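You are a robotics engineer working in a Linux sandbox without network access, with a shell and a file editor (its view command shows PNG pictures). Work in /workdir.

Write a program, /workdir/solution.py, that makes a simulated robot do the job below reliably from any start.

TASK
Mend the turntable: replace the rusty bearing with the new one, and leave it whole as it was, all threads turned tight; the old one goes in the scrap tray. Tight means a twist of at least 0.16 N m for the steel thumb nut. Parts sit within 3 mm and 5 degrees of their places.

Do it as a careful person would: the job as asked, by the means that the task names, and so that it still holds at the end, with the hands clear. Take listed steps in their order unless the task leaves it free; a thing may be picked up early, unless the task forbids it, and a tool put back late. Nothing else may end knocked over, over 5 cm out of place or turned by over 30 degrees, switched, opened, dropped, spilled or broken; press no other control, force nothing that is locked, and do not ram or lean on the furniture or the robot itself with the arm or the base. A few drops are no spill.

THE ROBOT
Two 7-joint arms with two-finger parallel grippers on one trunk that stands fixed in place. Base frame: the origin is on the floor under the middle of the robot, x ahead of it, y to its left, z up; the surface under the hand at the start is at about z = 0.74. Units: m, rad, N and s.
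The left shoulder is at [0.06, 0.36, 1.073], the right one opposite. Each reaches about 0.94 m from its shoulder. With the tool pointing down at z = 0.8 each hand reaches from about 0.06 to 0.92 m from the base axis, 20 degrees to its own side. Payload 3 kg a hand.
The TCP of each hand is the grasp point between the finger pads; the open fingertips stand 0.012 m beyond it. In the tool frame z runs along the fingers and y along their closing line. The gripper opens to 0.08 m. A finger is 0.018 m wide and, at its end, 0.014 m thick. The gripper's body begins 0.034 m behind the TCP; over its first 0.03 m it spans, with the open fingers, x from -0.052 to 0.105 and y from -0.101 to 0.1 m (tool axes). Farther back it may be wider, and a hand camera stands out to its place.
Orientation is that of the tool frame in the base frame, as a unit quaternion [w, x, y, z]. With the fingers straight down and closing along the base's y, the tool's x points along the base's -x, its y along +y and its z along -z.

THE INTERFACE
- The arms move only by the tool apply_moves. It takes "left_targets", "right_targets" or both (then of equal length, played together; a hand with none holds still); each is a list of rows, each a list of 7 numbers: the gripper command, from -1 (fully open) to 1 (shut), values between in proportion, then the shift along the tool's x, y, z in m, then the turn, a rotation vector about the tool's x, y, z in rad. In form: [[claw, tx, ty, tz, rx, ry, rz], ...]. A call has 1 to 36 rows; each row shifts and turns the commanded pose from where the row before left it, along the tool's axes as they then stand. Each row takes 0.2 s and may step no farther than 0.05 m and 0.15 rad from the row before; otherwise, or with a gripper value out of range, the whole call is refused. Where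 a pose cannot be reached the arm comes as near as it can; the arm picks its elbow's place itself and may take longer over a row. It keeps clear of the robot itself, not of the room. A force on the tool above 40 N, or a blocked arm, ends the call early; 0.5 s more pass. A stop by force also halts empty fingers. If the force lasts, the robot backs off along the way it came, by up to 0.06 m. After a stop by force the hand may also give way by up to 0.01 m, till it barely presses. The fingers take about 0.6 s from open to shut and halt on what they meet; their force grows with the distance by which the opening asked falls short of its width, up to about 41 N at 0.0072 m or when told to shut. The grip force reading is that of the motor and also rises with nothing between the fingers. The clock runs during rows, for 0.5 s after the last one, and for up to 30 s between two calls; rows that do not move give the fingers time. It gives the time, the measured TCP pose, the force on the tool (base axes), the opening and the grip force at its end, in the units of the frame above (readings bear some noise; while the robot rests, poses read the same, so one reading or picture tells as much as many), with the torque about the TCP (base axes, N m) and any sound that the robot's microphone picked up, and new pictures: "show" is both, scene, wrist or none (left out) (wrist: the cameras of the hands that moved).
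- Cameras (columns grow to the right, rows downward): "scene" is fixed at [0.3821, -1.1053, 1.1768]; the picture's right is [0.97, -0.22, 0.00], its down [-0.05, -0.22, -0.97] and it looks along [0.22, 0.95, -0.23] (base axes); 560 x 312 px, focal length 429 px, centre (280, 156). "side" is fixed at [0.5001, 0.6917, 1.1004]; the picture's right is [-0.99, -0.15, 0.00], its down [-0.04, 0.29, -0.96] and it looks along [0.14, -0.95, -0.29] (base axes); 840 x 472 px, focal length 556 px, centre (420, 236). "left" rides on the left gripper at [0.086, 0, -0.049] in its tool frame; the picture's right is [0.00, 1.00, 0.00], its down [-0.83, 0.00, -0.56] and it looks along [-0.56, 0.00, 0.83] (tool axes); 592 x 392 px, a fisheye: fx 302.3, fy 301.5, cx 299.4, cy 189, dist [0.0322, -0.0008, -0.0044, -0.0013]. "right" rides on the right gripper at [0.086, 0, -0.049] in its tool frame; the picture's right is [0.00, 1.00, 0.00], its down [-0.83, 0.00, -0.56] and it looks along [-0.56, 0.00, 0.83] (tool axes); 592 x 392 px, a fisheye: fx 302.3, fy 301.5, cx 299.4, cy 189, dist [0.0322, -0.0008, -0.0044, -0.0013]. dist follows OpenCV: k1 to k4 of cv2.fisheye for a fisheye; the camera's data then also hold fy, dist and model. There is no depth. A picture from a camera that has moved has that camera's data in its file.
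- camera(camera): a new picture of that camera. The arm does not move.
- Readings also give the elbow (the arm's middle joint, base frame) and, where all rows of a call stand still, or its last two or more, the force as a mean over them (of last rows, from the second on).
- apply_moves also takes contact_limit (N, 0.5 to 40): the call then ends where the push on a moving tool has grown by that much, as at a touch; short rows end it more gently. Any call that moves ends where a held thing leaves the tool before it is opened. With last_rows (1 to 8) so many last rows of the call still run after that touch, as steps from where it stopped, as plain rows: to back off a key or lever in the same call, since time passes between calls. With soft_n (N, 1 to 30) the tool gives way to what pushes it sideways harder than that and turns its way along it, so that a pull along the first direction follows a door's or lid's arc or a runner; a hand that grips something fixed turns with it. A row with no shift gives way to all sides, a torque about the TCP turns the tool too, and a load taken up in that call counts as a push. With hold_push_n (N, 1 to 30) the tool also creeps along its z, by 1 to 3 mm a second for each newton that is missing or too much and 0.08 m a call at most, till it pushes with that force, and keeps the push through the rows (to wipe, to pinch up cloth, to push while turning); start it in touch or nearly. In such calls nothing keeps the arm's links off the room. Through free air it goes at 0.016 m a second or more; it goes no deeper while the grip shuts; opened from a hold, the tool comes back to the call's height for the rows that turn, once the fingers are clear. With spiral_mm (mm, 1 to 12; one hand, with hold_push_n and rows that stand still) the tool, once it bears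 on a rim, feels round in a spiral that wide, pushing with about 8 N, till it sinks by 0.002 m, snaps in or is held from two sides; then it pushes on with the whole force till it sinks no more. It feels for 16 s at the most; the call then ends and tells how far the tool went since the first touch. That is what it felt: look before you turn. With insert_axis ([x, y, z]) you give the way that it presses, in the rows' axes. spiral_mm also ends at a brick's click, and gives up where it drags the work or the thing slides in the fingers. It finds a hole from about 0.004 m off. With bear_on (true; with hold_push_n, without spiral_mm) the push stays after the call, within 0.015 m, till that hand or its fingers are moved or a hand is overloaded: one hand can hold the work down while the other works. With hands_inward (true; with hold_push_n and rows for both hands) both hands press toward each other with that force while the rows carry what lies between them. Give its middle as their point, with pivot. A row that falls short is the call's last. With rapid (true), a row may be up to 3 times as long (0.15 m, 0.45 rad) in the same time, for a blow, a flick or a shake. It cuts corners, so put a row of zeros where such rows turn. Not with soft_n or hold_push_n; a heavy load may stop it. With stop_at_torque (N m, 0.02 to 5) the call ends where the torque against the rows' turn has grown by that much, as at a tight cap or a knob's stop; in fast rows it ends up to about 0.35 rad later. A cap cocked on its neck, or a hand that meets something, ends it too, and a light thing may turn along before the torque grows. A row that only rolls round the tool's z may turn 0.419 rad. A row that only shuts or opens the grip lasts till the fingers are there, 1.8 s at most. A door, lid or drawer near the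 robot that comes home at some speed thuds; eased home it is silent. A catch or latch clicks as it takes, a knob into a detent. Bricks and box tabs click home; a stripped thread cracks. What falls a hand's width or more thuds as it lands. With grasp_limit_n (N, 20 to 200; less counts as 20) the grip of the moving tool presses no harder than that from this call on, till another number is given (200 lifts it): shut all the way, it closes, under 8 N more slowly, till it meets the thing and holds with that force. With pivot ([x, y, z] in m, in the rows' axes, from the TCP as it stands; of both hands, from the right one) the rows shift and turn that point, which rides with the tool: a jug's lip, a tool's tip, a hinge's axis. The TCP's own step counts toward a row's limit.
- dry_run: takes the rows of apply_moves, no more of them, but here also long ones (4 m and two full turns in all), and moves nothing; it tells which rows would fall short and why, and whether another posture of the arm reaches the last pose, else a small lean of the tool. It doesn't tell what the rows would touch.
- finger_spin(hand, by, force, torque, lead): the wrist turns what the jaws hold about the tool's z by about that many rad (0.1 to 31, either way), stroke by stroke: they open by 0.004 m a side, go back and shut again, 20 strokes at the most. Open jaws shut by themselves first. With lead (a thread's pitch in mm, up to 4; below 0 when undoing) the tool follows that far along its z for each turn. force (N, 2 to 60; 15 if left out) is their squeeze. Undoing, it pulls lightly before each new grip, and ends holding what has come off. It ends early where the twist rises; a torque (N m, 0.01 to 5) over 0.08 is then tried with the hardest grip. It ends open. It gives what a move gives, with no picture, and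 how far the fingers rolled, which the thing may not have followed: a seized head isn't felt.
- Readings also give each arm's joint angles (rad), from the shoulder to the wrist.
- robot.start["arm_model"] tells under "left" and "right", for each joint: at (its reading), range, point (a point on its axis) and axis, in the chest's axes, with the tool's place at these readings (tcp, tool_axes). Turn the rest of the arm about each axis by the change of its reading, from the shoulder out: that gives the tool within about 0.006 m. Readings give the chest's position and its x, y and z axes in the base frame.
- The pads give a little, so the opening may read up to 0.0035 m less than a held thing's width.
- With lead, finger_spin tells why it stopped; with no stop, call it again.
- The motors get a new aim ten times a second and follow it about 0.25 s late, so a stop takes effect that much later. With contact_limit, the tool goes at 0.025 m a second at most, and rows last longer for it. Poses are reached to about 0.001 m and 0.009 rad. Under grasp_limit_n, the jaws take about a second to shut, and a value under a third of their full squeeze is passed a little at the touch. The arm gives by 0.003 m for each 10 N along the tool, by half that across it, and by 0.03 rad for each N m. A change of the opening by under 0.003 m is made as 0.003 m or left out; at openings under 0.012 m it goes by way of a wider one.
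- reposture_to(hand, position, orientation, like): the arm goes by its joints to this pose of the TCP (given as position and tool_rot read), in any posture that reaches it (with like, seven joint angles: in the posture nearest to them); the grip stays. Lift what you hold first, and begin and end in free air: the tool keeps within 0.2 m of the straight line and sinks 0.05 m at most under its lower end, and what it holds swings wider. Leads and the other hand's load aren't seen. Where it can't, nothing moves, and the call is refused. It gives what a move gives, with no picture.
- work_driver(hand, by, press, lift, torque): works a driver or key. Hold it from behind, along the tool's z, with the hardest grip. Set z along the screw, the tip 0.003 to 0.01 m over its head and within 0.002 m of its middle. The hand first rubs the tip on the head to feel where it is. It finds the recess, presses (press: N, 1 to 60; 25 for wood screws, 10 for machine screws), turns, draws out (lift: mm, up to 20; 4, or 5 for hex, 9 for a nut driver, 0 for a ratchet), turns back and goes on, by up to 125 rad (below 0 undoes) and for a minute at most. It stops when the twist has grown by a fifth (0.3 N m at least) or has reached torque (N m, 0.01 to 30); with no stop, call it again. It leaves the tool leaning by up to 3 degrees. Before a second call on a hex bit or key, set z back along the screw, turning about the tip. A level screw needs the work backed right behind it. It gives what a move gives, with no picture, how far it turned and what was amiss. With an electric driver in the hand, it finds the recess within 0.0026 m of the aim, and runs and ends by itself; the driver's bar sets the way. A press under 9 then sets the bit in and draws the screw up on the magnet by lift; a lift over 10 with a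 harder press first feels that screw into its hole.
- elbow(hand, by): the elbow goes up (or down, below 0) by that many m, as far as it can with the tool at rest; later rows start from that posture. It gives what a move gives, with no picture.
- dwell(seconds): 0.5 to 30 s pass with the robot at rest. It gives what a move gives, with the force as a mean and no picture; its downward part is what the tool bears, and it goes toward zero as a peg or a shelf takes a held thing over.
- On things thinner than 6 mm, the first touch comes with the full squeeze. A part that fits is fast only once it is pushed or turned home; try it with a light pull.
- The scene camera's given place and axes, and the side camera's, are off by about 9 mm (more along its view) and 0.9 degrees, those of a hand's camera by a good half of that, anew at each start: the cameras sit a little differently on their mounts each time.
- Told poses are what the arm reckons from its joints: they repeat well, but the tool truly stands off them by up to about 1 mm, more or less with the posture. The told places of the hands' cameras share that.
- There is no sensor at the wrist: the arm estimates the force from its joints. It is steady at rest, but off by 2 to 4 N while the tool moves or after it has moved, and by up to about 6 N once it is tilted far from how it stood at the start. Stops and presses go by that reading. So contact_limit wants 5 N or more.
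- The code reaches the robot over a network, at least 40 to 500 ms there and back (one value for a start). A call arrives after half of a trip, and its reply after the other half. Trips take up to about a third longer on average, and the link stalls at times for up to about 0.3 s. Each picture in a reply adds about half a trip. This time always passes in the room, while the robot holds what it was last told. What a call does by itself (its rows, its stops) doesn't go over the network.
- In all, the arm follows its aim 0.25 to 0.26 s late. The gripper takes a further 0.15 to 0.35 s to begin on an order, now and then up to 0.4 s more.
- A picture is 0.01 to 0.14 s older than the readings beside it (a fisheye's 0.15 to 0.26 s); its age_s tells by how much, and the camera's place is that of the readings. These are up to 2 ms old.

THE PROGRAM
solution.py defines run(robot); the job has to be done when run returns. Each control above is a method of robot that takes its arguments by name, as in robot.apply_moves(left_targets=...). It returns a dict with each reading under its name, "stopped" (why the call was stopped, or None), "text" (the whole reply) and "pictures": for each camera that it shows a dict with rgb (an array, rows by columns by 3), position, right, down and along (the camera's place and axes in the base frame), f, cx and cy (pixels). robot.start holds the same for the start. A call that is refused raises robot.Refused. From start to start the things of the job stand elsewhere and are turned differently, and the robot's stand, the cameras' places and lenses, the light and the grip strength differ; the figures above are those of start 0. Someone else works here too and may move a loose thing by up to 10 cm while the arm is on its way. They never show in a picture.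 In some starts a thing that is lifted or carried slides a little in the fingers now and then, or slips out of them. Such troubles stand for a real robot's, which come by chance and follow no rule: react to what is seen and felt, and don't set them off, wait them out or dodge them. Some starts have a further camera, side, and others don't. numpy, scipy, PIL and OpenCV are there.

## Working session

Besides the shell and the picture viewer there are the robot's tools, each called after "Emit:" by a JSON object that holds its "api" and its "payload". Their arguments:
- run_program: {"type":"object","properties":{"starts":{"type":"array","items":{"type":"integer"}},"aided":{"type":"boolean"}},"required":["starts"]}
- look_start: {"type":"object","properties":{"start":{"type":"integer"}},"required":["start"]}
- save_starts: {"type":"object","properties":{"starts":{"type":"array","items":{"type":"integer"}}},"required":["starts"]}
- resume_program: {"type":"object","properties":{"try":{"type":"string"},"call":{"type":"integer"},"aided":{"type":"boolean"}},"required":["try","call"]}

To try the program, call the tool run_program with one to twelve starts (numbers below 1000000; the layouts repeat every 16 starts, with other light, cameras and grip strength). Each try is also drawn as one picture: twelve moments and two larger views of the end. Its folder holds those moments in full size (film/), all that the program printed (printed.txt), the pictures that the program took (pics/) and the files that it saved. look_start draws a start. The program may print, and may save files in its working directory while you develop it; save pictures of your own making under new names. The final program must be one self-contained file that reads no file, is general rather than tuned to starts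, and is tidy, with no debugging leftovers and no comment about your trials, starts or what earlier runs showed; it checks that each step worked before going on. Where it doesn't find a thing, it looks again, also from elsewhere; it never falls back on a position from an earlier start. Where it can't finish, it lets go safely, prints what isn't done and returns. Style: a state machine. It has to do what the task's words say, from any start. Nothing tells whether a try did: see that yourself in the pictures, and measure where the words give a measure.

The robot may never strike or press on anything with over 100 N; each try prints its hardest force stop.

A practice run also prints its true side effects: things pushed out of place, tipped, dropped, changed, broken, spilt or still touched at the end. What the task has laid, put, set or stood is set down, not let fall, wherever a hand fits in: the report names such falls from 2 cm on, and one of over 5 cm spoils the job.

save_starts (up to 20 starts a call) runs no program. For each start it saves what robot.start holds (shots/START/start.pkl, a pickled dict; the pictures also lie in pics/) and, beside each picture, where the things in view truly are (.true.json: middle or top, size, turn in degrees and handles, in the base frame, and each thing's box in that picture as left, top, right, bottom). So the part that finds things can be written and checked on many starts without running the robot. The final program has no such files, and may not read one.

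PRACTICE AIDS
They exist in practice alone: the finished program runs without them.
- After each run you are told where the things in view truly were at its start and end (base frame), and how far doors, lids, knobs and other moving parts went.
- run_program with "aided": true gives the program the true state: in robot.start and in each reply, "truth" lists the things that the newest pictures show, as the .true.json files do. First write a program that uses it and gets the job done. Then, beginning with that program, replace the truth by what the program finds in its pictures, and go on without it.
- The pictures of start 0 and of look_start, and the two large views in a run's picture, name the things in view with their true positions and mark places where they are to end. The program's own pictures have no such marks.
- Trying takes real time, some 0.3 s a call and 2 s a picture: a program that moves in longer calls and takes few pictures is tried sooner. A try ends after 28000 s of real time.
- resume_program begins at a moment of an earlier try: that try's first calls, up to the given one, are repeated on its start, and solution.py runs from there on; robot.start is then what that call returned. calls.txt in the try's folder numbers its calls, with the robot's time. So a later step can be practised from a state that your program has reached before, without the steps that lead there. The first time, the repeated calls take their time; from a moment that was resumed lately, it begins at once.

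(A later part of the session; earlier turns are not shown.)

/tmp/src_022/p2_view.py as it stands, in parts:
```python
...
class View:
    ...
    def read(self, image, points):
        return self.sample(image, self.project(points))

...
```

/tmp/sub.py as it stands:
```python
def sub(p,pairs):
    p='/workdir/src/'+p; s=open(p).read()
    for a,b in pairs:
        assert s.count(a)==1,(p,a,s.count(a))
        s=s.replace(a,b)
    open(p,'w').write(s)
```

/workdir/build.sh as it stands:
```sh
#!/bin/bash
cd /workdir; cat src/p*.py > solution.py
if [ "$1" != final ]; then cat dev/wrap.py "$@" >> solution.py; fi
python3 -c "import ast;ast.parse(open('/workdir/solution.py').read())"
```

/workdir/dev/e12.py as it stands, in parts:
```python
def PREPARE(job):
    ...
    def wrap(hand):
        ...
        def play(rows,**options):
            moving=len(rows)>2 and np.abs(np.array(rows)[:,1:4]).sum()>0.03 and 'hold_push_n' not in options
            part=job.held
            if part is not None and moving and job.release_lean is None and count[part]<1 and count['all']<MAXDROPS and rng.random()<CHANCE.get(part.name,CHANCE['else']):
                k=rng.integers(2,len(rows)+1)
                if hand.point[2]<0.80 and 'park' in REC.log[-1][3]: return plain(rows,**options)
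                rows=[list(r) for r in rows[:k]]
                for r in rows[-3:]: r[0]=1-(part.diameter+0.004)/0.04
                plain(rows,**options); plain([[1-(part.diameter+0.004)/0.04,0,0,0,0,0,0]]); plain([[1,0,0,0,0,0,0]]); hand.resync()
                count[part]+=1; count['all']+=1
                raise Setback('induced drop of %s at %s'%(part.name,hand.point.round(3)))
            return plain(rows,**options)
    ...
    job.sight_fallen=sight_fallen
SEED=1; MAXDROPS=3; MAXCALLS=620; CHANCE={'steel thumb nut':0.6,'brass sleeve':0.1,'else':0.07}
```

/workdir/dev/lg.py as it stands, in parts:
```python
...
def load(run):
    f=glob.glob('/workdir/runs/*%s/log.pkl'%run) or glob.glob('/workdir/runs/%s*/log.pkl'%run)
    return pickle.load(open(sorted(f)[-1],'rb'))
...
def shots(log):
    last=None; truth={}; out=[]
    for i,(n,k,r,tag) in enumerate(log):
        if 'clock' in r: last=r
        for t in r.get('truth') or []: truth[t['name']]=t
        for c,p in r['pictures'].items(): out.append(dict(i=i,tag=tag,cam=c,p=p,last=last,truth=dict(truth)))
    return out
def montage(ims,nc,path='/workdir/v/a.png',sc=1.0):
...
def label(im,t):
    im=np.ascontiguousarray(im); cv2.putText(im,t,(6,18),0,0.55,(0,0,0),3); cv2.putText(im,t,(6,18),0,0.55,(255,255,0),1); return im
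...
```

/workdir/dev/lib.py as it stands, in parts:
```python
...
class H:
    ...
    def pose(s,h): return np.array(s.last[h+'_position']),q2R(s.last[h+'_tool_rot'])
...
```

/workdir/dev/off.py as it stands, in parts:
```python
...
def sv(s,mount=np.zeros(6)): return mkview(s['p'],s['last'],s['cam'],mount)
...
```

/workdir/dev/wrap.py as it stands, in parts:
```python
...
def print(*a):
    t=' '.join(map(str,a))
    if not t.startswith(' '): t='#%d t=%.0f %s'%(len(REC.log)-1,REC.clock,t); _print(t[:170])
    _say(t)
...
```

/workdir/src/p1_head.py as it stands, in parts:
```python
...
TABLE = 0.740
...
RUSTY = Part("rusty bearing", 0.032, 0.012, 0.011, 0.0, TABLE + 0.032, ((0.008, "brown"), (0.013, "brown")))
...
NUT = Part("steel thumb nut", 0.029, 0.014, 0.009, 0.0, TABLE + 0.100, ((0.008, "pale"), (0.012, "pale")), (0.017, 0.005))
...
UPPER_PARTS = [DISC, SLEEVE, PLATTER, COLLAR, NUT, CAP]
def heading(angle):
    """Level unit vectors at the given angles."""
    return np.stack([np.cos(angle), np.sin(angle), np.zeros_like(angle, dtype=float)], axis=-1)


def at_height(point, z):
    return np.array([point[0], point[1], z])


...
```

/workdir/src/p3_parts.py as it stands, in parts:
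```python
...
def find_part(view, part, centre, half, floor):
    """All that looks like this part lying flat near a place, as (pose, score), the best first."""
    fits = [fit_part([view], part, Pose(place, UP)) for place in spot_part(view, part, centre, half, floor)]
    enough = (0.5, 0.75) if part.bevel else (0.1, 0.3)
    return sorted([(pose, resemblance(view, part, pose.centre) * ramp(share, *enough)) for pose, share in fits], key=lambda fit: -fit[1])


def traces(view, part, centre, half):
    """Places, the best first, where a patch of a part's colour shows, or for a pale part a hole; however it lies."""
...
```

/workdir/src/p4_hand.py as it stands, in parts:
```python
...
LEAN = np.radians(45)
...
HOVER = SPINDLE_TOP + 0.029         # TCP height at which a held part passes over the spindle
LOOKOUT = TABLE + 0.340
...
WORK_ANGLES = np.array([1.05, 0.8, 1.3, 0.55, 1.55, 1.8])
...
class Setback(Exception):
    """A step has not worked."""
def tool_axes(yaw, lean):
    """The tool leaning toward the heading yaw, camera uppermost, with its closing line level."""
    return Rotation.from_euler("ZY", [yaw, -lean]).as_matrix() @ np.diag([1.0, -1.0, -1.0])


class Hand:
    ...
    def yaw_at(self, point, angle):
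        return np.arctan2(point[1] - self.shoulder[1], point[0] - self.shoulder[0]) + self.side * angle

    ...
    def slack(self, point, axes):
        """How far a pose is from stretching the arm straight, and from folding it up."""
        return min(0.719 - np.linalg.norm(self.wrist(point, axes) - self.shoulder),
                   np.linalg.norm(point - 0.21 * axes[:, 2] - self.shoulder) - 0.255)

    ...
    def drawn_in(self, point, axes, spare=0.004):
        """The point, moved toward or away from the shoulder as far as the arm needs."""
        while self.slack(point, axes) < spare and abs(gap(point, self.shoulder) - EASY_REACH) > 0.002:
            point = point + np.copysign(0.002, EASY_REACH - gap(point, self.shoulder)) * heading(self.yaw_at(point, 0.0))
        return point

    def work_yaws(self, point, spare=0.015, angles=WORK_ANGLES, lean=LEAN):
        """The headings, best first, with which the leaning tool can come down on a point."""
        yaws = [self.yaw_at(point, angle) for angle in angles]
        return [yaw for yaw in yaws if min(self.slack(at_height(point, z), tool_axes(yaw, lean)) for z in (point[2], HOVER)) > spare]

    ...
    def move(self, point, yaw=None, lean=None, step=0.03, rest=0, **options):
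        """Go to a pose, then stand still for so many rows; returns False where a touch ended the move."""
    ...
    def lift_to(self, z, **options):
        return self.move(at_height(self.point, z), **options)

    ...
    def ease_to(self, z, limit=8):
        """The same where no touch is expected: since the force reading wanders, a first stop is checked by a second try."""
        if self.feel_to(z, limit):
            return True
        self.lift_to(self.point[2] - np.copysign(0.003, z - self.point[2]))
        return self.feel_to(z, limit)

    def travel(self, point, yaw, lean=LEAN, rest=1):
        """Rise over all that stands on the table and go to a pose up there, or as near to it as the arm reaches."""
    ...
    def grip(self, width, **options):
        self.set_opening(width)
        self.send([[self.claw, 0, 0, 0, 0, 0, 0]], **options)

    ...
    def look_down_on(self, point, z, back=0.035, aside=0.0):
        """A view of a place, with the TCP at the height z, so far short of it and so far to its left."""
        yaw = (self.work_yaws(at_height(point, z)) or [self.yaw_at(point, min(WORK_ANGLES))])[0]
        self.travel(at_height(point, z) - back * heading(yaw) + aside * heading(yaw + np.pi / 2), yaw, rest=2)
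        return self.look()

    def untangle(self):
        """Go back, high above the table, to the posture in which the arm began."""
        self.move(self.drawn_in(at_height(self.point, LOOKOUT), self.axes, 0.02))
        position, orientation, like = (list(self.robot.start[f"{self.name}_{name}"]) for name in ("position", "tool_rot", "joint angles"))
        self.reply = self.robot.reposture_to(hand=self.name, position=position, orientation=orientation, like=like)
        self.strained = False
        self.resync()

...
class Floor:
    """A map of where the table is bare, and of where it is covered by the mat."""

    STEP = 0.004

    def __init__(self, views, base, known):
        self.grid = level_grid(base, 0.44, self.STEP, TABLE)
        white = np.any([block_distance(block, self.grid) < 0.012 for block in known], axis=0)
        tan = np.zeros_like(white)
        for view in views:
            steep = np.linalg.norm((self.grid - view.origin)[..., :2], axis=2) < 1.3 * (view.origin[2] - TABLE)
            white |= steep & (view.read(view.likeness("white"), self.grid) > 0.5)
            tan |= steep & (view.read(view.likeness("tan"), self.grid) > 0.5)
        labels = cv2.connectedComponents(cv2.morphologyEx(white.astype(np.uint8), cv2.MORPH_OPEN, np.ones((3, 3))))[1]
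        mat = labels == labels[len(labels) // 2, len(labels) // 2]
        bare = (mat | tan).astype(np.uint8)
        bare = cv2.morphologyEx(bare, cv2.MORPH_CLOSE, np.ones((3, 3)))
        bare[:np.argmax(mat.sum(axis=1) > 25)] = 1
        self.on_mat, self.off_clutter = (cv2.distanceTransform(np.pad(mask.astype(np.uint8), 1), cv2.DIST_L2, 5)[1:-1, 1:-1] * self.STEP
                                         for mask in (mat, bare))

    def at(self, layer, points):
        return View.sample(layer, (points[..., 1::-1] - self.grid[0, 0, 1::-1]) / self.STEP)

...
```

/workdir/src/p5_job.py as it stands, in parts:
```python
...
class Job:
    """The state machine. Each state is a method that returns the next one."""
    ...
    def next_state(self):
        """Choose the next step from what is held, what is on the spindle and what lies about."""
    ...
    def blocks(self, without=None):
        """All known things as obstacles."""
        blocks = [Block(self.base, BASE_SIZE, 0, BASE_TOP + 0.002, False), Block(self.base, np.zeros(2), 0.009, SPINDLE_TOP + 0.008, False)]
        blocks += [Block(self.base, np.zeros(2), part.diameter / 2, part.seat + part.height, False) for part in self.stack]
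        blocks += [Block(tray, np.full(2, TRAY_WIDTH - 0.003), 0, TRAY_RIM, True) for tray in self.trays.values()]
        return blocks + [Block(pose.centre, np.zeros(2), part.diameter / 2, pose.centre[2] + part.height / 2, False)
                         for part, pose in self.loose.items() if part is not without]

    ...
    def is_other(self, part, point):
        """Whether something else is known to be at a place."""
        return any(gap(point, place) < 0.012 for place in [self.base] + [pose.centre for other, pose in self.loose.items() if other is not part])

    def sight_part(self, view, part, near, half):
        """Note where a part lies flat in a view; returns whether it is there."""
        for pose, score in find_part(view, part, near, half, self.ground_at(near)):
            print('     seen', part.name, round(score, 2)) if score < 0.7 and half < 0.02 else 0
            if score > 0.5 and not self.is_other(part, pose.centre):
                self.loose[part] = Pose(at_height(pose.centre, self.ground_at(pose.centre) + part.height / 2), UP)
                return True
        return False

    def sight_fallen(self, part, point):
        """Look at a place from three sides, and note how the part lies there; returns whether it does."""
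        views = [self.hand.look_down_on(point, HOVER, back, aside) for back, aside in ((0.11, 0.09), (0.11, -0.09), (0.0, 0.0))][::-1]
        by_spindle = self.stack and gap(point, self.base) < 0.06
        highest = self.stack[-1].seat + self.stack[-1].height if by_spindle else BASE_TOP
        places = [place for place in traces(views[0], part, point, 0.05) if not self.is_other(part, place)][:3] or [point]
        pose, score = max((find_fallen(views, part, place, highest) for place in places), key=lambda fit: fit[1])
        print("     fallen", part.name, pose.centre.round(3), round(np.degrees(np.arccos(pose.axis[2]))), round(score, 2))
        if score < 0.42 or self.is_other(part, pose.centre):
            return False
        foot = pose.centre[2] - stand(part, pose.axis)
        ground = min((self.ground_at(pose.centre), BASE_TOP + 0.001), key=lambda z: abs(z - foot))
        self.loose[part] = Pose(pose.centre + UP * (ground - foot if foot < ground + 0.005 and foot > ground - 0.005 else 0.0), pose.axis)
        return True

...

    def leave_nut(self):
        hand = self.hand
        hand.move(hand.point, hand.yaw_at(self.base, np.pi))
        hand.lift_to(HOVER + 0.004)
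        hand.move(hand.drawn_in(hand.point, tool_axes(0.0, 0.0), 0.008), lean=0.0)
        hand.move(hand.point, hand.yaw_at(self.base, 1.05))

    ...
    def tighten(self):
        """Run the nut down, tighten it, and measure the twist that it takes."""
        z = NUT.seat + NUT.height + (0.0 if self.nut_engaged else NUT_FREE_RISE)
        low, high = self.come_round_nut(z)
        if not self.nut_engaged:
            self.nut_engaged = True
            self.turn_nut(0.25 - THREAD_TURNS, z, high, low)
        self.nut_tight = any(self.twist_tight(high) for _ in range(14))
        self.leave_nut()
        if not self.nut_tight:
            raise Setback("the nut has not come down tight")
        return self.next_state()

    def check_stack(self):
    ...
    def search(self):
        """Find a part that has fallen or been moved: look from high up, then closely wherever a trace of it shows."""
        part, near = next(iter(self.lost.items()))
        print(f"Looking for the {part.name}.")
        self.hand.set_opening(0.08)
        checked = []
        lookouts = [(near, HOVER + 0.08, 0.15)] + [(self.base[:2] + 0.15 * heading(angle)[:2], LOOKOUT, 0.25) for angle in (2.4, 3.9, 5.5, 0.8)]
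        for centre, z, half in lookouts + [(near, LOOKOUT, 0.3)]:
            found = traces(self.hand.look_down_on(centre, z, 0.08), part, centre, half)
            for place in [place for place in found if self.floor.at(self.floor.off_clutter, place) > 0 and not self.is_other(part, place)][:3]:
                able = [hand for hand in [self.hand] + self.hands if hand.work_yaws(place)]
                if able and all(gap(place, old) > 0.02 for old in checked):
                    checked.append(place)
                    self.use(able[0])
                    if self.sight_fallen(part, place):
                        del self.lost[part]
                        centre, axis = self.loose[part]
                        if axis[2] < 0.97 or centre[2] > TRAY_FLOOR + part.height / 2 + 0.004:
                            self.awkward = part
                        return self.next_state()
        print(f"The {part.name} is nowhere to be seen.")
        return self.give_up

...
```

```bash
cd /workdir && cat > /tmp/e.py <<'E'
exec(open('/tmp/sub.py').read())
sub('p4_hand.py',[
('self.shoulder) - 0.255)','self.shoulder) - 0.285)'),
('''        yaw = (self.work_yaws(at_height(point, z)) or [self.yaw_at(point, min(WORK_ANGLES))])[0]
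        self.travel(at_height(point, z) - back * heading(yaw) + aside * heading(yaw + np.pi / 2), yaw, rest=2)
''','''        poses = [(at_height(point, z) - back * heading(yaw) + aside * heading(yaw + np.pi / 2), yaw) for yaw in self.yaw_at(point, WORK_ANGLES)]
        self.travel(*max(poses, key=lambda pose: min(self.slack(pose[0], tool_axes(pose[1], LEAN)), 0.015)), rest=2)
'''),
('''        self.move(self.drawn_in(at_height(self.point, LOOKOUT), self.axes, 0.02))
''','''        self.reply = self.robot.elbow(hand=self.name, by=0.3)
        with suppress(Setback):
            self.move(self.drawn_in(at_height(self.point, LOOKOUT), self.axes, 0.02))
'''),
('''        bare = (mat | tan).astype(np.uint8)
        bare = cv2.morphologyEx(bare, cv2.MORPH_CLOSE, np.ones((3, 3)))
        bare[:np.argmax(mat.sum(axis=1) > 25)] = 1
        self.on_mat, self.off_clutter = (cv2.distanceTransform(np.pad(mask.astype(np.uint8), 1), cv2.DIST_L2, 5)[1:-1, 1:-1] * self.STEP
                                         for mask in (mat, bare))
''','''        bare = cv2.morphologyEx((mat | tan).astype(np.uint8), cv2.MORPH_CLOSE, np.ones((3, 3)))
        in_front = np.arange(len(mat))[:, None] < np.argmax(mat.sum(axis=1) > 25)
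        self.on_mat, self.on_table, self.off_clutter = (
            cv2.distanceTransform(np.pad(mask.astype(np.uint8), 1), cv2.DIST_L2, 5)[1:-1, 1:-1] * self.STEP for mask in (mat, bare, bare | in_front))
'''),
('"""A map of where the table is bare, and of where it is covered by the mat."""','"""Maps of how far within the mat, within the bare table, and from all unknown things each place is."""')])
sub('p5_job.py',[
('''    def sight_part(self''','''    def may_lie_at(self, part, point):
        return self.floor.at(self.floor.on_table, point) > 0.003 and not self.is_other(part, point)

    def sight_part(self'''),
('if not self.is_other(part, place)][:3] or [point]','if self.may_lie_at(part, place)][:3] or [point]'),
('score < 0.42 or self.is_other(part, pose.centre)','score < 0.42 or not self.may_lie_at(part, pose.centre)'),
('''        lookouts = [(near, HOVER + 0.08, 0.15)] +''','''        lookouts = [(near, HOVER + 0.08, 0.2)] +'''),
('''            found = traces(self.hand.look_down_on(centre, z, 0.08), part, centre, half)
            for place in [place for place in found if self.floor.at(self.floor.off_clutter, place) > 0 and not self.is_other(part, place)][:3]:
''','''            view = self.hand.look_down_on(centre, z, 0.08)
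            flat = [pose.centre for pose, score in find_part(view, part, centre, half, TABLE) if score > 0.4]
            for place in [place for place in [*flat, *traces(view, part, centre, half)] if self.may_lie_at(part, place)][:4]:
'''),
('''    def leave_nut(self):''','''    def nut_is_down(self):
        """Whether the nearly shut fingers pass down along the spindle to just over where the nut's face should be."""
        hand = self.hand
        z = NUT.seat + NUT.height + 0.013 + 0.006 * abs(hand.lean)
        hand.lift_to(z + 0.01)
        hand.grip(0.018)
        return hand.ease_to(z)

    def leave_nut(self):'''),
('''        """Run the nut down, tighten it, and measure the twist that it takes."""''','''        """Run the nut down and tighten it; back it off again unless it ends both tight and down."""'''),
('''for _ in range(14))
        self.leave_nut()
        if not self.nut_tight:
            raise Setback("the nut has not come down tight")
        return self.next_state()
''','''for _ in range(14)) and self.nut_is_down()
        self.leave_nut()
        print("     nut not down tight") if not self.nut_tight else 0
        return self.next_state() if self.nut_tight else self.unscrew
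''')])
E
python3 /tmp/e.py; ./build.sh; cat > /tmp/fl.py <<'E'
exec(open('/workdir/dev/off.py').read())
ims=[]
for run in ('023_start1','023_start7','023_start8','023_start9','022_start0','022_start4'):
    log=load(run); S=[s for s in shots(log) if s['i'] and s['tag'].startswith('survey')]; j=log[S[-1]['i']+1][2]['job']
    cam=S[-1]['cam']; V=[sv(s,j['mount'][cam]) for s in S[1:]]
    class J: base=j['base']; stack=[RUSTY]+UPPER_PARTS; trays=j['trays']; loose={}
    F=Floor(V,j['base'],Job.blocks(J))
    im=np.dstack([(F.on_mat>0)*255,(F.on_table>0.003)*255,(F.off_clutter>0)*160]).astype(np.uint8)[::-1,::-1]
    ims.append(label(cv2.resize(im,None,fx=2,fy=2,interpolation=0),run))
montage(ims,3)
E
python3 /tmp/fl.py
```

```text
(no output)
```

View /workdir/v/a.png

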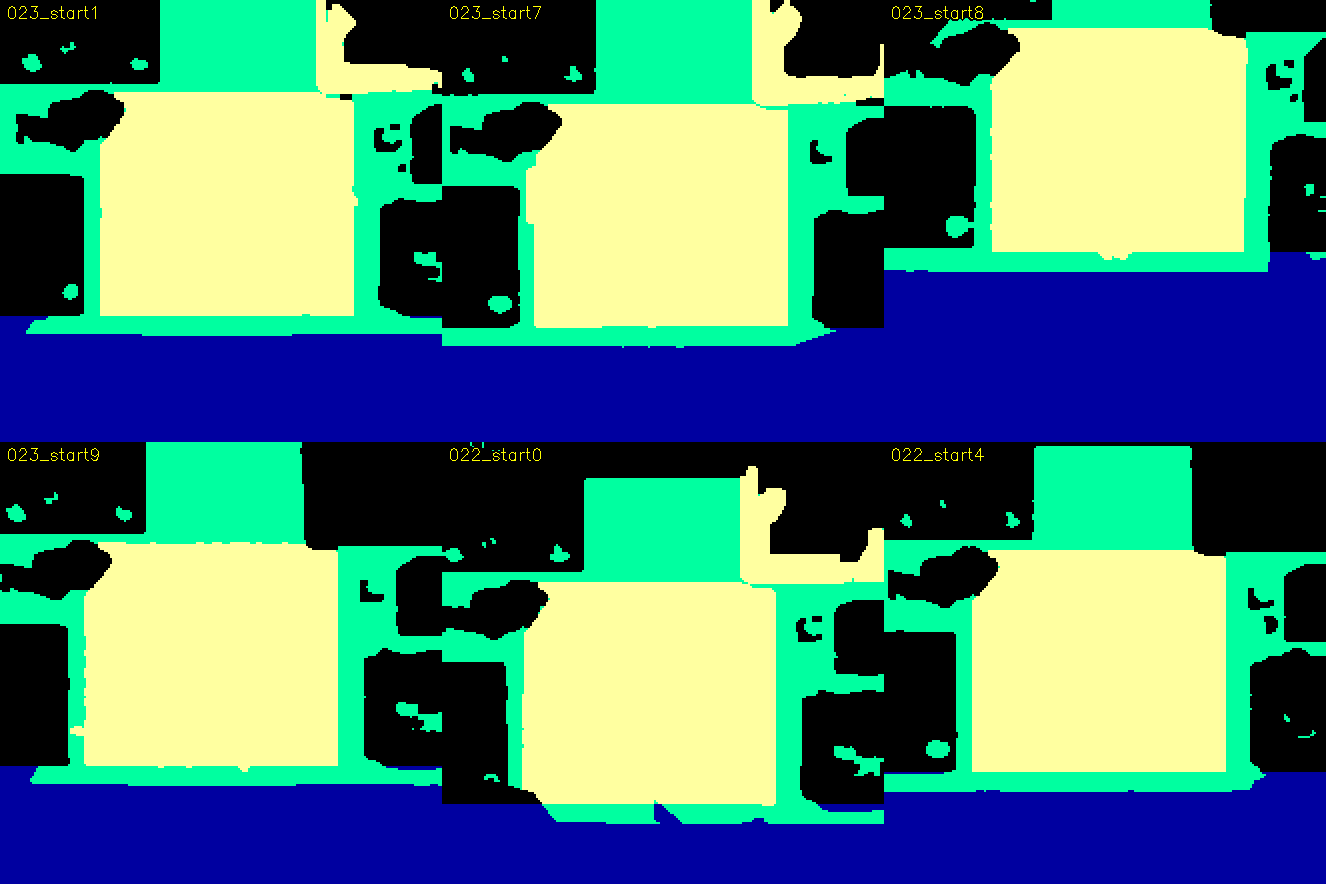

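```bash
cd /workdir && cat > /tmp/e.py <<'E'
exec(open('/tmp/sub.py').read())
s=open('/workdir/src/p4_hand.py').read()
a=s.index('        labels = cv2.connectedComponents('); b=s.index('    def at(self, layer')
s=s[:a]+'''        mat = self.middle_patch(white, cv2.MORPH_OPEN)
        bare = self.middle_patch(mat | tan, cv2.MORPH_CLOSE)
        table_edge, mat_edge = (np.argmax(mask.sum(axis=1) > 25) for mask in (bare, mat))
        bare[table_edge:mat_edge] = True
        self.on_mat, self.on_table = self.depth(mat), self.depth(bare)
        bare[:table_edge] = True
        self.off_clutter = self.depth(bare)

    @staticmethod
    def middle_patch(mask, cleaning):
        labels = cv2.connectedComponents(cv2.morphologyEx(mask.astype(np.uint8), cleaning, np.ones((3, 3))))[1]
        return labels == labels[len(labels) // 2, len(labels) // 2]

    def depth(self, mask):
        return cv2.distanceTransform(np.pad(mask.astype(np.uint8), 1), cv2.DIST_L2, 5)[1:-1, 1:-1] * self.STEP

'''+s[b:]
open('/workdir/src/p4_hand.py','w').write(s)
s=open('/workdir/dev/e12.py').read()
s=s.replace("SEED=1; MAXDROPS=3; MAXCALLS=620; CHANCE={'steel thumb nut':0.6,'brass sleeve':0.1,'else':0.07}","SEED=2; MAXDROPS=2; MAXCALLS=620; CHANCE={'steel thumb nut':0.9,'brass sleeve':0.1,'else':0.07}")
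s=s.replace("if hand.point[2]<0.80 and 'park' in REC.log[-1][3]:","if (hand.point[2]<0.80 and 'park' in REC.log[-1][3]) or (part is NUT and 'contact_limit' in options):")
open('/workdir/dev/e12.py','w').write(s)
E
python3 /tmp/e.py; python3 /tmp/fl.py && ./build.sh dev/e12.py
```

```text
(no output)
```

Emit:
{"api": "run_program", "payload": {"starts": [1,7,11,12,13,14], "aided": true}}

```text
start 1: the program ran to its end; ended at 451 s after 212 calls; force stops 0; side effects: none; picture: runs/024_start1/film.png
truly, at the start (base frame, m): turntable base middle [0.626, -0.013, 0.802], turned -114.0 degrees; new bearing middle [0.655, 0.157, 0.75], turned -112.0 degrees; black index disc middle [0.626, -0.013, 0.791], turned -114.0 degrees; brass sleeve middle [0.626, -0.013, 0.807], turned -114.0 degrees; white platter middle [0.626, -0.013, 0.822], turned -114.0 degrees; blue collar middle [0.626, -0.013, 0.833], turned -114.0 degrees; steel thumb nut middle [0.626, -0.013, 0.847], turned -114.0 degrees; red dust cap middle [0.626, -0.013, 0.863], turned -114.0 degrees; rusty bearing middle [0.626, -0.013, 0.778], turned -114.0 degrees; turn scrap top [0.676, -0.212, 0.744], turned -53.0 degrees; spares tray middle [0.655, 0.157, 0.748], turned -112.0 degrees; folded teal t-shirt middle [0.555, -0.414, 0.771], turned -89.0 degrees; cube care case middle [0.58, 0.35, 0.752], turned -90.0 degrees; folded teal t-shirt middle [0.565, -0.41, 0.75], turned -91.0 degrees; orange cloth middle [0.811, 0.286, 0.755], its own corners [[0.779, 0.386, 0.741], [0.813, 0.312, 0.741], [0.888, 0.224, 0.741], [0.857, 0.325, 0.742]], 27% lying open; scrap tray middle [0.676, -0.212, 0.748], turned -53.0 degrees
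truly, at the end (base frame, m): turntable base middle [0.626, -0.013, 0.802], turned -114.0 degrees; new bearing middle [0.655, 0.157, 0.75], turned -112.0 degrees; black index disc middle [0.626, -0.013, 0.791], turned -114.0 degrees; brass sleeve middle [0.627, -0.013, 0.807], turned -113.0 degrees; white platter middle [0.627, -0.013, 0.822], turned -113.0 degrees; blue collar middle [0.627, -0.013, 0.833], turned -113.0 degrees; steel thumb nut middle [0.535, -0.09, 0.755], turned 87.0 degrees; red dust cap middle [0.536, -0.012, 0.748], turned -109.0 degrees; rusty bearing middle [0.626, -0.013, 0.778], turned -114.0 degrees; turn scrap top [0.676, -0.212, 0.744], turned -53.0 degrees; red oil dropper middle [0.503, 0.5, 0.771], turned -90.0 degrees; blue dropper cap middle [0.452, 0.5, 0.751], turned -90.0 degrees; yellow tension key middle [0.555, 0.5, 0.763], turned -90.0 degrees; folded teal t-shirt middle [0.555, -0.414, 0.771], turned -89.0 degrees; folded teal t-shirt middle [0.565, -0.41, 0.75], turned -91.0 degrees; green tin lid middle [0.613, 0.5, 0.745], turned -90.0 degrees
#94 t=178 Setback in 'park': induced drop of steel thumb nut at [ 0.566 -0.055  0.892]
#95 t=180 Looking for the steel thumb nut.
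#113 t=220 Looking for the steel thumb nut.
#210 t=441 The steel thumb nut is nowhere to be seen.
#212 t=451 Not done: fit the new bearing, fit the black index disc, fit the brass sleeve, fit the white platter, fit the blue collar, fit the steel thumb nut, fit the red

start 7: the program ran to its end; ended at 458 s after 216 calls; force stops 0; side effects: none; picture: runs/024_start7/film.png
truly, at the start (base frame, m): turntable base middle [0.599, 0.122, 0.802], turned -105.0 degrees; new bearing middle [0.65, 0.339, 0.75], turned -87.0 degrees; black index disc middle [0.599, 0.122, 0.791], turned -105.0 degrees; brass sleeve middle [0.599, 0.122, 0.807], turned -105.0 degrees; white platter middle [0.599, 0.122, 0.822], turned -105.0 degrees; blue collar middle [0.599, 0.122, 0.833], turned -105.0 degrees; steel thumb nut middle [0.599, 0.122, 0.847], turned -105.0 degrees; red dust cap middle [0.599, 0.122, 0.863], turned -105.0 degrees; rusty bearing middle [0.599, 0.122, 0.778], turned -105.0 degrees; turn scrap top [0.671, -0.047, 0.744], turned -110.0 degrees; spares tray middle [0.65, 0.339, 0.748], turned -87.0 degrees; folded teal t-shirt middle [0.505, -0.265, 0.771], turned -89.0 degrees; trophy middle [0.665, -0.19, 0.766], turned -90.0 degrees; folded teal t-shirt middle [0.515, -0.261, 0.75], turned -91.0 degrees; orange cloth middle [0.761, 0.436, 0.755], its own corners [[0.729, 0.536, 0.741], [0.763, 0.461, 0.741], [0.838, 0.374, 0.741], [0.808, 0.474, 0.742]], 27% lying open; cube care case middle [0.53, 0.5, 0.752], turned -90.0 degrees
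truly, at the end (base frame, m): turntable base middle [0.599, 0.122, 0.802], turned -105.0 degrees; new bearing middle [0.65, 0.339, 0.75], turned -87.0 degrees; black index disc middle [0.599, 0.123, 0.791], turned -105.0 degrees; brass sleeve middle [0.599, 0.123, 0.807], turned -105.0 degrees; white platter middle [0.6, 0.122, 0.822], turned -106.0 degrees; blue collar middle [0.6, 0.122, 0.833], turned -106.0 degrees; steel thumb nut middle [0.441, 0.154, 0.755], turned -169.0 degrees; red dust cap middle [0.509, 0.101, 0.748], turned -140.0 degrees; rusty bearing middle [0.599, 0.122, 0.778], turned -105.0 degrees; turn scrap top [0.671, -0.047, 0.744], turned -110.0 degrees; red oil dropper middle [0.453, 0.65, 0.771], turned -90.0 degrees; cube care case middle [0.53, 0.5, 0.752], turned -90.0 degrees; big cube core middle [0.57, -0.695, 0.779], turned -90.0 degrees; folded teal t-shirt middle [0.505, -0.265, 0.771], turned -89.0 degrees
#91 t=174 Setback in 'park': induced drop of steel thumb nut at [0.519 0.174 0.892]
#92 t=176 Looking for the steel thumb nut.
#125 t=242 Setback in 'rescue': the fingers met something on the way down to the steel thumb nut
#127 t=249 Looking for the steel thumb nut.
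#214 t=442 The steel thumb nut is nowhere to be seen.
#216 t=458 Not done: fit the new bearing, fit the black index disc, fit the brass sleeve, fit the white platter, fit the blue collar, fit the steel thumb nut, fit the red

start 11: the program ran to its end; ended at 849 s after 400 calls; force stops 0; side effects: none; picture: runs/024_start11/film.png
truly, at the start (base frame, m): turntable base middle [0.758, 0.083, 0.802], turned -59.0 degrees; new bearing middle [0.693, 0.236, 0.75], turned -68.0 degrees; black index disc middle [0.758, 0.083, 0.791], turned -59.0 degrees; brass sleeve middle [0.758, 0.083, 0.807], turned -59.0 degrees; white platter middle [0.758, 0.083, 0.822], turned -59.0 degrees; blue collar middle [0.758, 0.083, 0.833], turned -59.0 degrees; steel thumb nut middle [0.758, 0.083, 0.847], turned -59.0 degrees; red dust cap middle [0.758, 0.083, 0.863], turned -59.0 degrees; rusty bearing middle [0.758, 0.083, 0.778], turned -59.0 degrees; turn scrap top [0.686, -0.107, 0.744], turned -63.0 degrees; folded teal t-shirt middle [0.605, -0.314, 0.771], turned -89.0 degrees; folded teal t-shirt middle [0.615, -0.31, 0.75], turned -91.0 degrees; cube care case middle [0.63, 0.45, 0.752], turned -90.0 degrees; spares tray middle [0.693, 0.236, 0.748], turned -68.0 degrees; trophy middle [0.765, -0.24, 0.766], turned -90.0 degrees; scrap tray middle [0.686, -0.107, 0.748], turned -63.0 degrees
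truly, at the end (base frame, m): turntable base middle [0.758, 0.083, 0.802], turned -59.0 degrees; new bearing middle [0.693, 0.236, 0.75], turned -68.0 degrees; black index disc middle [0.758, 0.084, 0.791], turned -59.0 degrees; brass sleeve middle [0.758, 0.084, 0.807], turned -59.0 degrees; white platter middle [0.759, 0.084, 0.822], turned -59.0 degrees; blue collar middle [0.759, 0.084, 0.833], turned -59.0 degrees; steel thumb nut middle [0.647, 0.142, 0.755], turned -77.0 degrees; red dust cap middle [0.669, 0.072, 0.748], turned -65.0 degrees; rusty bearing middle [0.758, 0.084, 0.778], turned -59.0 degrees; turn scrap top [0.686, -0.107, 0.744], turned -63.0 degrees; blue dropper cap middle [0.502, 0.6, 0.751], turned -90.0 degrees; red oil dropper middle [0.553, 0.6, 0.771], turned -90.0 degrees; cube care case middle [0.63, 0.45, 0.752], turned -90.0 degrees; yellow tension key middle [0.605, 0.6, 0.763], turned -90.0 degrees
#91 t=174 Setback in 'park': induced drop of steel thumb nut at [0.638 0.122 0.891]
#92 t=176 Looking for the steel thumb nut.
#110 t=217 Looking for the steel thumb nut.
#219 t=467 Setback in 'rescue': the fingers met something on the way down to the steel thumb nut
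#223 t=473 Looking for the steel thumb nut.
#307 t=668 Setback in 'rescue': the fingers met something on the way down to the steel thumb nut
#311 t=674 Looking for the steel thumb nut.
#331 t=716 Setback in 'rescue': no hand can get at the steel thumb nut
#332 t=723 Looking for the steel thumb nut.
#346 t=743 Setback in 'rescue': no hand can get at the steel thumb nut
#347 t=749 Looking for the steel thumb nut.
#361 t=770 Setback in 'rescue': no hand can get at the steel thumb nut
#362 t=776 Looking for the steel thumb nut.
#376 t=798 Setback in 'rescue': no hand can get at the steel thumb nut
#377 t=804 Looking for the steel thumb nut.
#397 t=837 Setback in 'rescue': no hand can get at the steel thumb nut
#400 t=849 Not done: fit the new bearing, fit the black index disc, fit the brass sleeve, fit the white platter, fit the blue collar, fit the steel thumb nut, fit the red

start 12: the program ran to its end; ended at 528 s after 300 calls; force stops 0; side effects: none; picture: runs/024_start12/film.png
truly, at the start (base frame, m): turntable base middle [0.701, 0.004, 0.802], turned -73.0 degrees; new bearing middle [0.7, 0.158, 0.75], turned -69.0 degrees; black index disc middle [0.701, 0.004, 0.791], turned -73.0 degrees; brass sleeve middle [0.701, 0.004, 0.807], turned -73.0 degrees; white platter middle [0.701, 0.004, 0.822], turned -73.0 degrees; blue collar middle [0.701, 0.004, 0.833], turned -73.0 degrees; steel thumb nut middle [0.701, 0.004, 0.847], turned -73.0 degrees; red dust cap middle [0.701, 0.004, 0.863], turned -73.0 degrees; rusty bearing middle [0.701, 0.004, 0.778], turned -73.0 degrees; turn scrap top [0.661, -0.146, 0.744], turned -116.0 degrees; folded teal t-shirt middle [0.605, -0.365, 0.771], turned -89.0 degrees; folded teal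 t-shirt middle [0.615, -0.361, 0.75], turned -91.0 degrees; trophy middle [0.765, -0.29, 0.766], turned -90.0 degrees; scrap tray middle [0.661, -0.146, 0.748], turned -116.0 degrees; gift box middle [0.815, -0.4, 0.76], turned -90.0 degrees; medal middle [0.835, -0.29, 0.749], turned -86.0 degrees
truly, at the end (base frame, m): turntable base middle [0.701, 0.004, 0.802], turned -73.0 degrees; new bearing middle [0.682, 0.126, 0.75], turned 99.0 degrees; black index disc middle [0.541, -0.026, 0.747], turned -82.0 degrees; brass sleeve middle [0.561, 0.035, 0.749], turned -92.0 degrees; white platter middle [0.552, 0.11, 0.746], turned -83.0 degrees; blue collar middle [0.611, -0.036, 0.745], turned -37.0 degrees; steel thumb nut middle [0.611, 0.075, 0.747], turned 34.0 degrees; red dust cap middle [0.61, 0.014, 0.748], turned -76.0 degrees; rusty bearing middle [0.662, -0.146, 0.75], turned -113.0 degrees; turn scrap top [0.661, -0.146, 0.744], turned -116.0 degrees; blue dropper cap middle [0.502, 0.55, 0.751], turned -90.0 degrees; red oil dropper middle [0.553, 0.55, 0.771], turned -90.0 degrees; yellow tension key middle [0.605, 0.55, 0.763], turned -90.0 degrees; folded teal t-shirt middle [0.605, -0.365, 0.771], turned -89.0 degrees; cube care case middle [0.63, 0.4, 0.752], turned -90.0 degrees
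#91 t=158 Setback in 'park': induced drop of steel thumb nut at [0.621 0.06  0.892]
#92 t=159 Looking for the steel thumb nut.
#110 t=206 Looking for the steel thumb nut.
#201 t=360 Setback in 'fit': induced drop of new bearing at [0.701 0.115 0.913]
#202 t=361 Looking for the new bearing.
#220 t=387 Setback in 'fetch': the fingers met something on the way down to the new bearing
#234 t=411 Setback in 'fetch': the fingers met something on the way down to the new bearing
#246 t=432 Setback in 'fetch': the fingers met something on the way down to the new bearing
#258 t=452 Setback in 'fetch': the fingers met something on the way down to the new bearing
#270 t=472 Setback in 'fetch': the fingers met something on the way down to the new bearing
#282 t=492 Setback in 'fetch': the fingers met something on the way down to the new bearing
#294 t=512 Setback in 'fetch': the fingers met something on the way down to the new bearing
#300 t=528 Not done: fit the new bearing, fit the black index disc, fit the brass sleeve, fit the white platter, fit the blue collar, fit the steel thumb nut, fit the red

start 13: the program ran to its end; ended at 895 s after 499 calls; force stops 0; side effects: none; picture: runs/024_start13/film.png
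truly, at the start (base frame, m): turntable base middle [0.767, -0.048, 0.802], turned -67.0 degrees; new bearing middle [0.656, 0.195, 0.75], turned -75.0 degrees; black index disc middle [0.767, -0.048, 0.791], turned -67.0 degrees; brass sleeve middle [0.767, -0.048, 0.807], turned -67.0 degrees; white platter middle [0.767, -0.048, 0.822], turned -67.0 degrees; blue collar middle [0.767, -0.048, 0.833], turned -67.0 degrees; steel thumb nut middle [0.767, -0.048, 0.847], turned -67.0 degrees; red dust cap middle [0.767, -0.048, 0.863], turned -67.0 degrees; rusty bearing middle [0.767, -0.048, 0.778], turned -67.0 degrees; turn scrap top [0.616, -0.14, 0.744], turned -111.0 degrees; folded teal t-shirt middle [0.505, -0.364, 0.771], turned -89.0 degrees; folded teal t-shirt middle [0.515, -0.36, 0.75], turned -91.0 degrees; trophy middle [0.665, -0.29, 0.766], turned -90.0 degrees; spares tray middle [0.656, 0.195, 0.748], turned -75.0 degrees; scrap tray middle [0.616, -0.14, 0.748], turned -111.0 degrees; medal middle [0.735, -0.29, 0.749], turned -86.0 degrees
truly, at the end (base frame, m): turntable base middle [0.767, -0.048, 0.802], turned -67.0 degrees; new bearing middle [0.767, -0.048, 0.778], turned -121.0 degrees; black index disc middle [0.766, -0.049, 0.791], turned -67.0 degrees; brass sleeve middle [0.766, -0.049, 0.807], turned -59.0 degrees; white platter middle [0.767, -0.048, 0.822], turned -66.0 degrees; blue collar middle [0.766, -0.048, 0.833], turned -2.0 degrees; steel thumb nut middle [0.767, -0.048, 0.847], turned -128.0 degrees; red dust cap middle [0.767, -0.048, 0.863], turned 112.0 degrees; rusty bearing middle [0.617, -0.14, 0.75], turned -69.0 degrees; turn scrap top [0.616, -0.14, 0.744], turned -111.0 degrees; red oil dropper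 middle [0.453, 0.55, 0.771], turned -90.0 degrees; blue dropper cap middle [0.402, 0.55, 0.751], turned -90.0 degrees; yellow tension key middle [0.505, 0.55, 0.763], turned -90.0 degrees; folded teal t-shirt middle [0.505, -0.364, 0.771], turned -89.0 degrees; cube care case middle [0.53, 0.4, 0.752], turned -90.0 degrees; green tin lid middle [0.563, 0.55, 0.745], turned -90.0 degrees
#94 t=175 Setback in 'park': induced drop of steel thumb nut at [ 0.723 -0.028  0.892]
#97 t=178 Looking for the steel thumb nut.
#114 t=207 Setback in 'park': induced drop of blue collar at [ 0.701 -0.018  0.892]
#115 t=208 Looking for the blue collar.
#135 t=249 Looking for the blue collar.
#391 t=679 Looking for the red dust cap.
#409 t=720 Looking for the red dust cap.
#428 t=756 Looking for the red dust cap.
#449 t=799 Looking for the red dust cap.
#469 t=846 Looking for the red dust cap.
#499 t=895 The turntable is mended.

start 14: the program ran to its end; ended at 1094 s after 482 calls; force stops 0; side effects: turn cap on the floor; picture: runs/024_start14/film.png
truly, at the start (base frame, m): turntable base middle [0.788, -0.017, 0.802], turned -75.0 degrees; new bearing middle [0.769, 0.139, 0.75], turned -115.0 degrees; black index disc middle [0.788, -0.017, 0.791], turned -75.0 degrees; brass sleeve middle [0.788, -0.017, 0.807], turned -75.0 degrees; white platter middle [0.788, -0.017, 0.822], turned -75.0 degrees; blue collar middle [0.788, -0.017, 0.833], turned -75.0 degrees; steel thumb nut middle [0.788, -0.017, 0.847], turned -75.0 degrees; red dust cap middle [0.788, -0.017, 0.863], turned -75.0 degrees; rusty bearing middle [0.788, -0.017, 0.778], turned -75.0 degrees; turn scrap top [0.706, -0.187, 0.744], turned -103.0 degrees; folded teal t-shirt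 middle [0.655, -0.415, 0.771], turned -89.0 degrees; folded teal t-shirt middle [0.665, -0.411, 0.75], turned -91.0 degrees; scrap tray middle [0.706, -0.187, 0.748], turned -103.0 degrees; trophy middle [0.815, -0.34, 0.766], turned -90.0 degrees; cube care case middle [0.68, 0.35, 0.752], turned -90.0 degrees; red oil dropper middle [0.603, 0.5, 0.771], turned -90.0 degrees
truly, at the end (base frame, m): turntable base middle [0.788, -0.017, 0.802], turned -75.0 degrees; new bearing middle [0.789, -0.017, 0.778], turned 143.0 degrees; black index disc middle [0.789, -0.017, 0.791], turned -75.0 degrees; brass sleeve middle [0.789, -0.016, 0.807], turned -76.0 degrees; white platter middle [0.789, -0.017, 0.822], turned -80.0 degrees; blue collar middle [0.789, -0.017, 0.833], turned -75.0 degrees; steel thumb nut middle [0.788, -0.017, 0.847], turned -170.0 degrees; red dust cap middle [0.424, 0.592, 0.008], turned -38.0 degrees; rusty bearing middle [0.706, -0.187, 0.75], turned -71.0 degrees; turn scrap top [0.706, -0.187, 0.744], turned -103.0 degrees; blue dropper cap middle [0.552, 0.5, 0.751], turned -90.0 degrees; red oil dropper middle [0.603, 0.5, 0.771], turned -90.0 degrees; yellow tension key middle [0.655, 0.5, 0.763], turned -90.0 degrees; folded teal t-shirt middle [0.655, -0.415, 0.771], turned -89.0 degrees
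#126 t=335 Setback in 'park': induced drop of steel thumb nut at [ 0.741 -0.037  0.892]
#127 t=336 Looking for the steel thumb nut.
#287 t=640 Setback in 'fetch': induced drop of blue collar at [ 0.669 -0.066  0.812]
#289 t=646 Looking for the blue collar.
#420 t=956 Looking for the red dust cap.
#480 t=1087 The red dust cap is nowhere to be seen.
#482 t=1094 Not done: fit the red dust cap, press the cap on.
```

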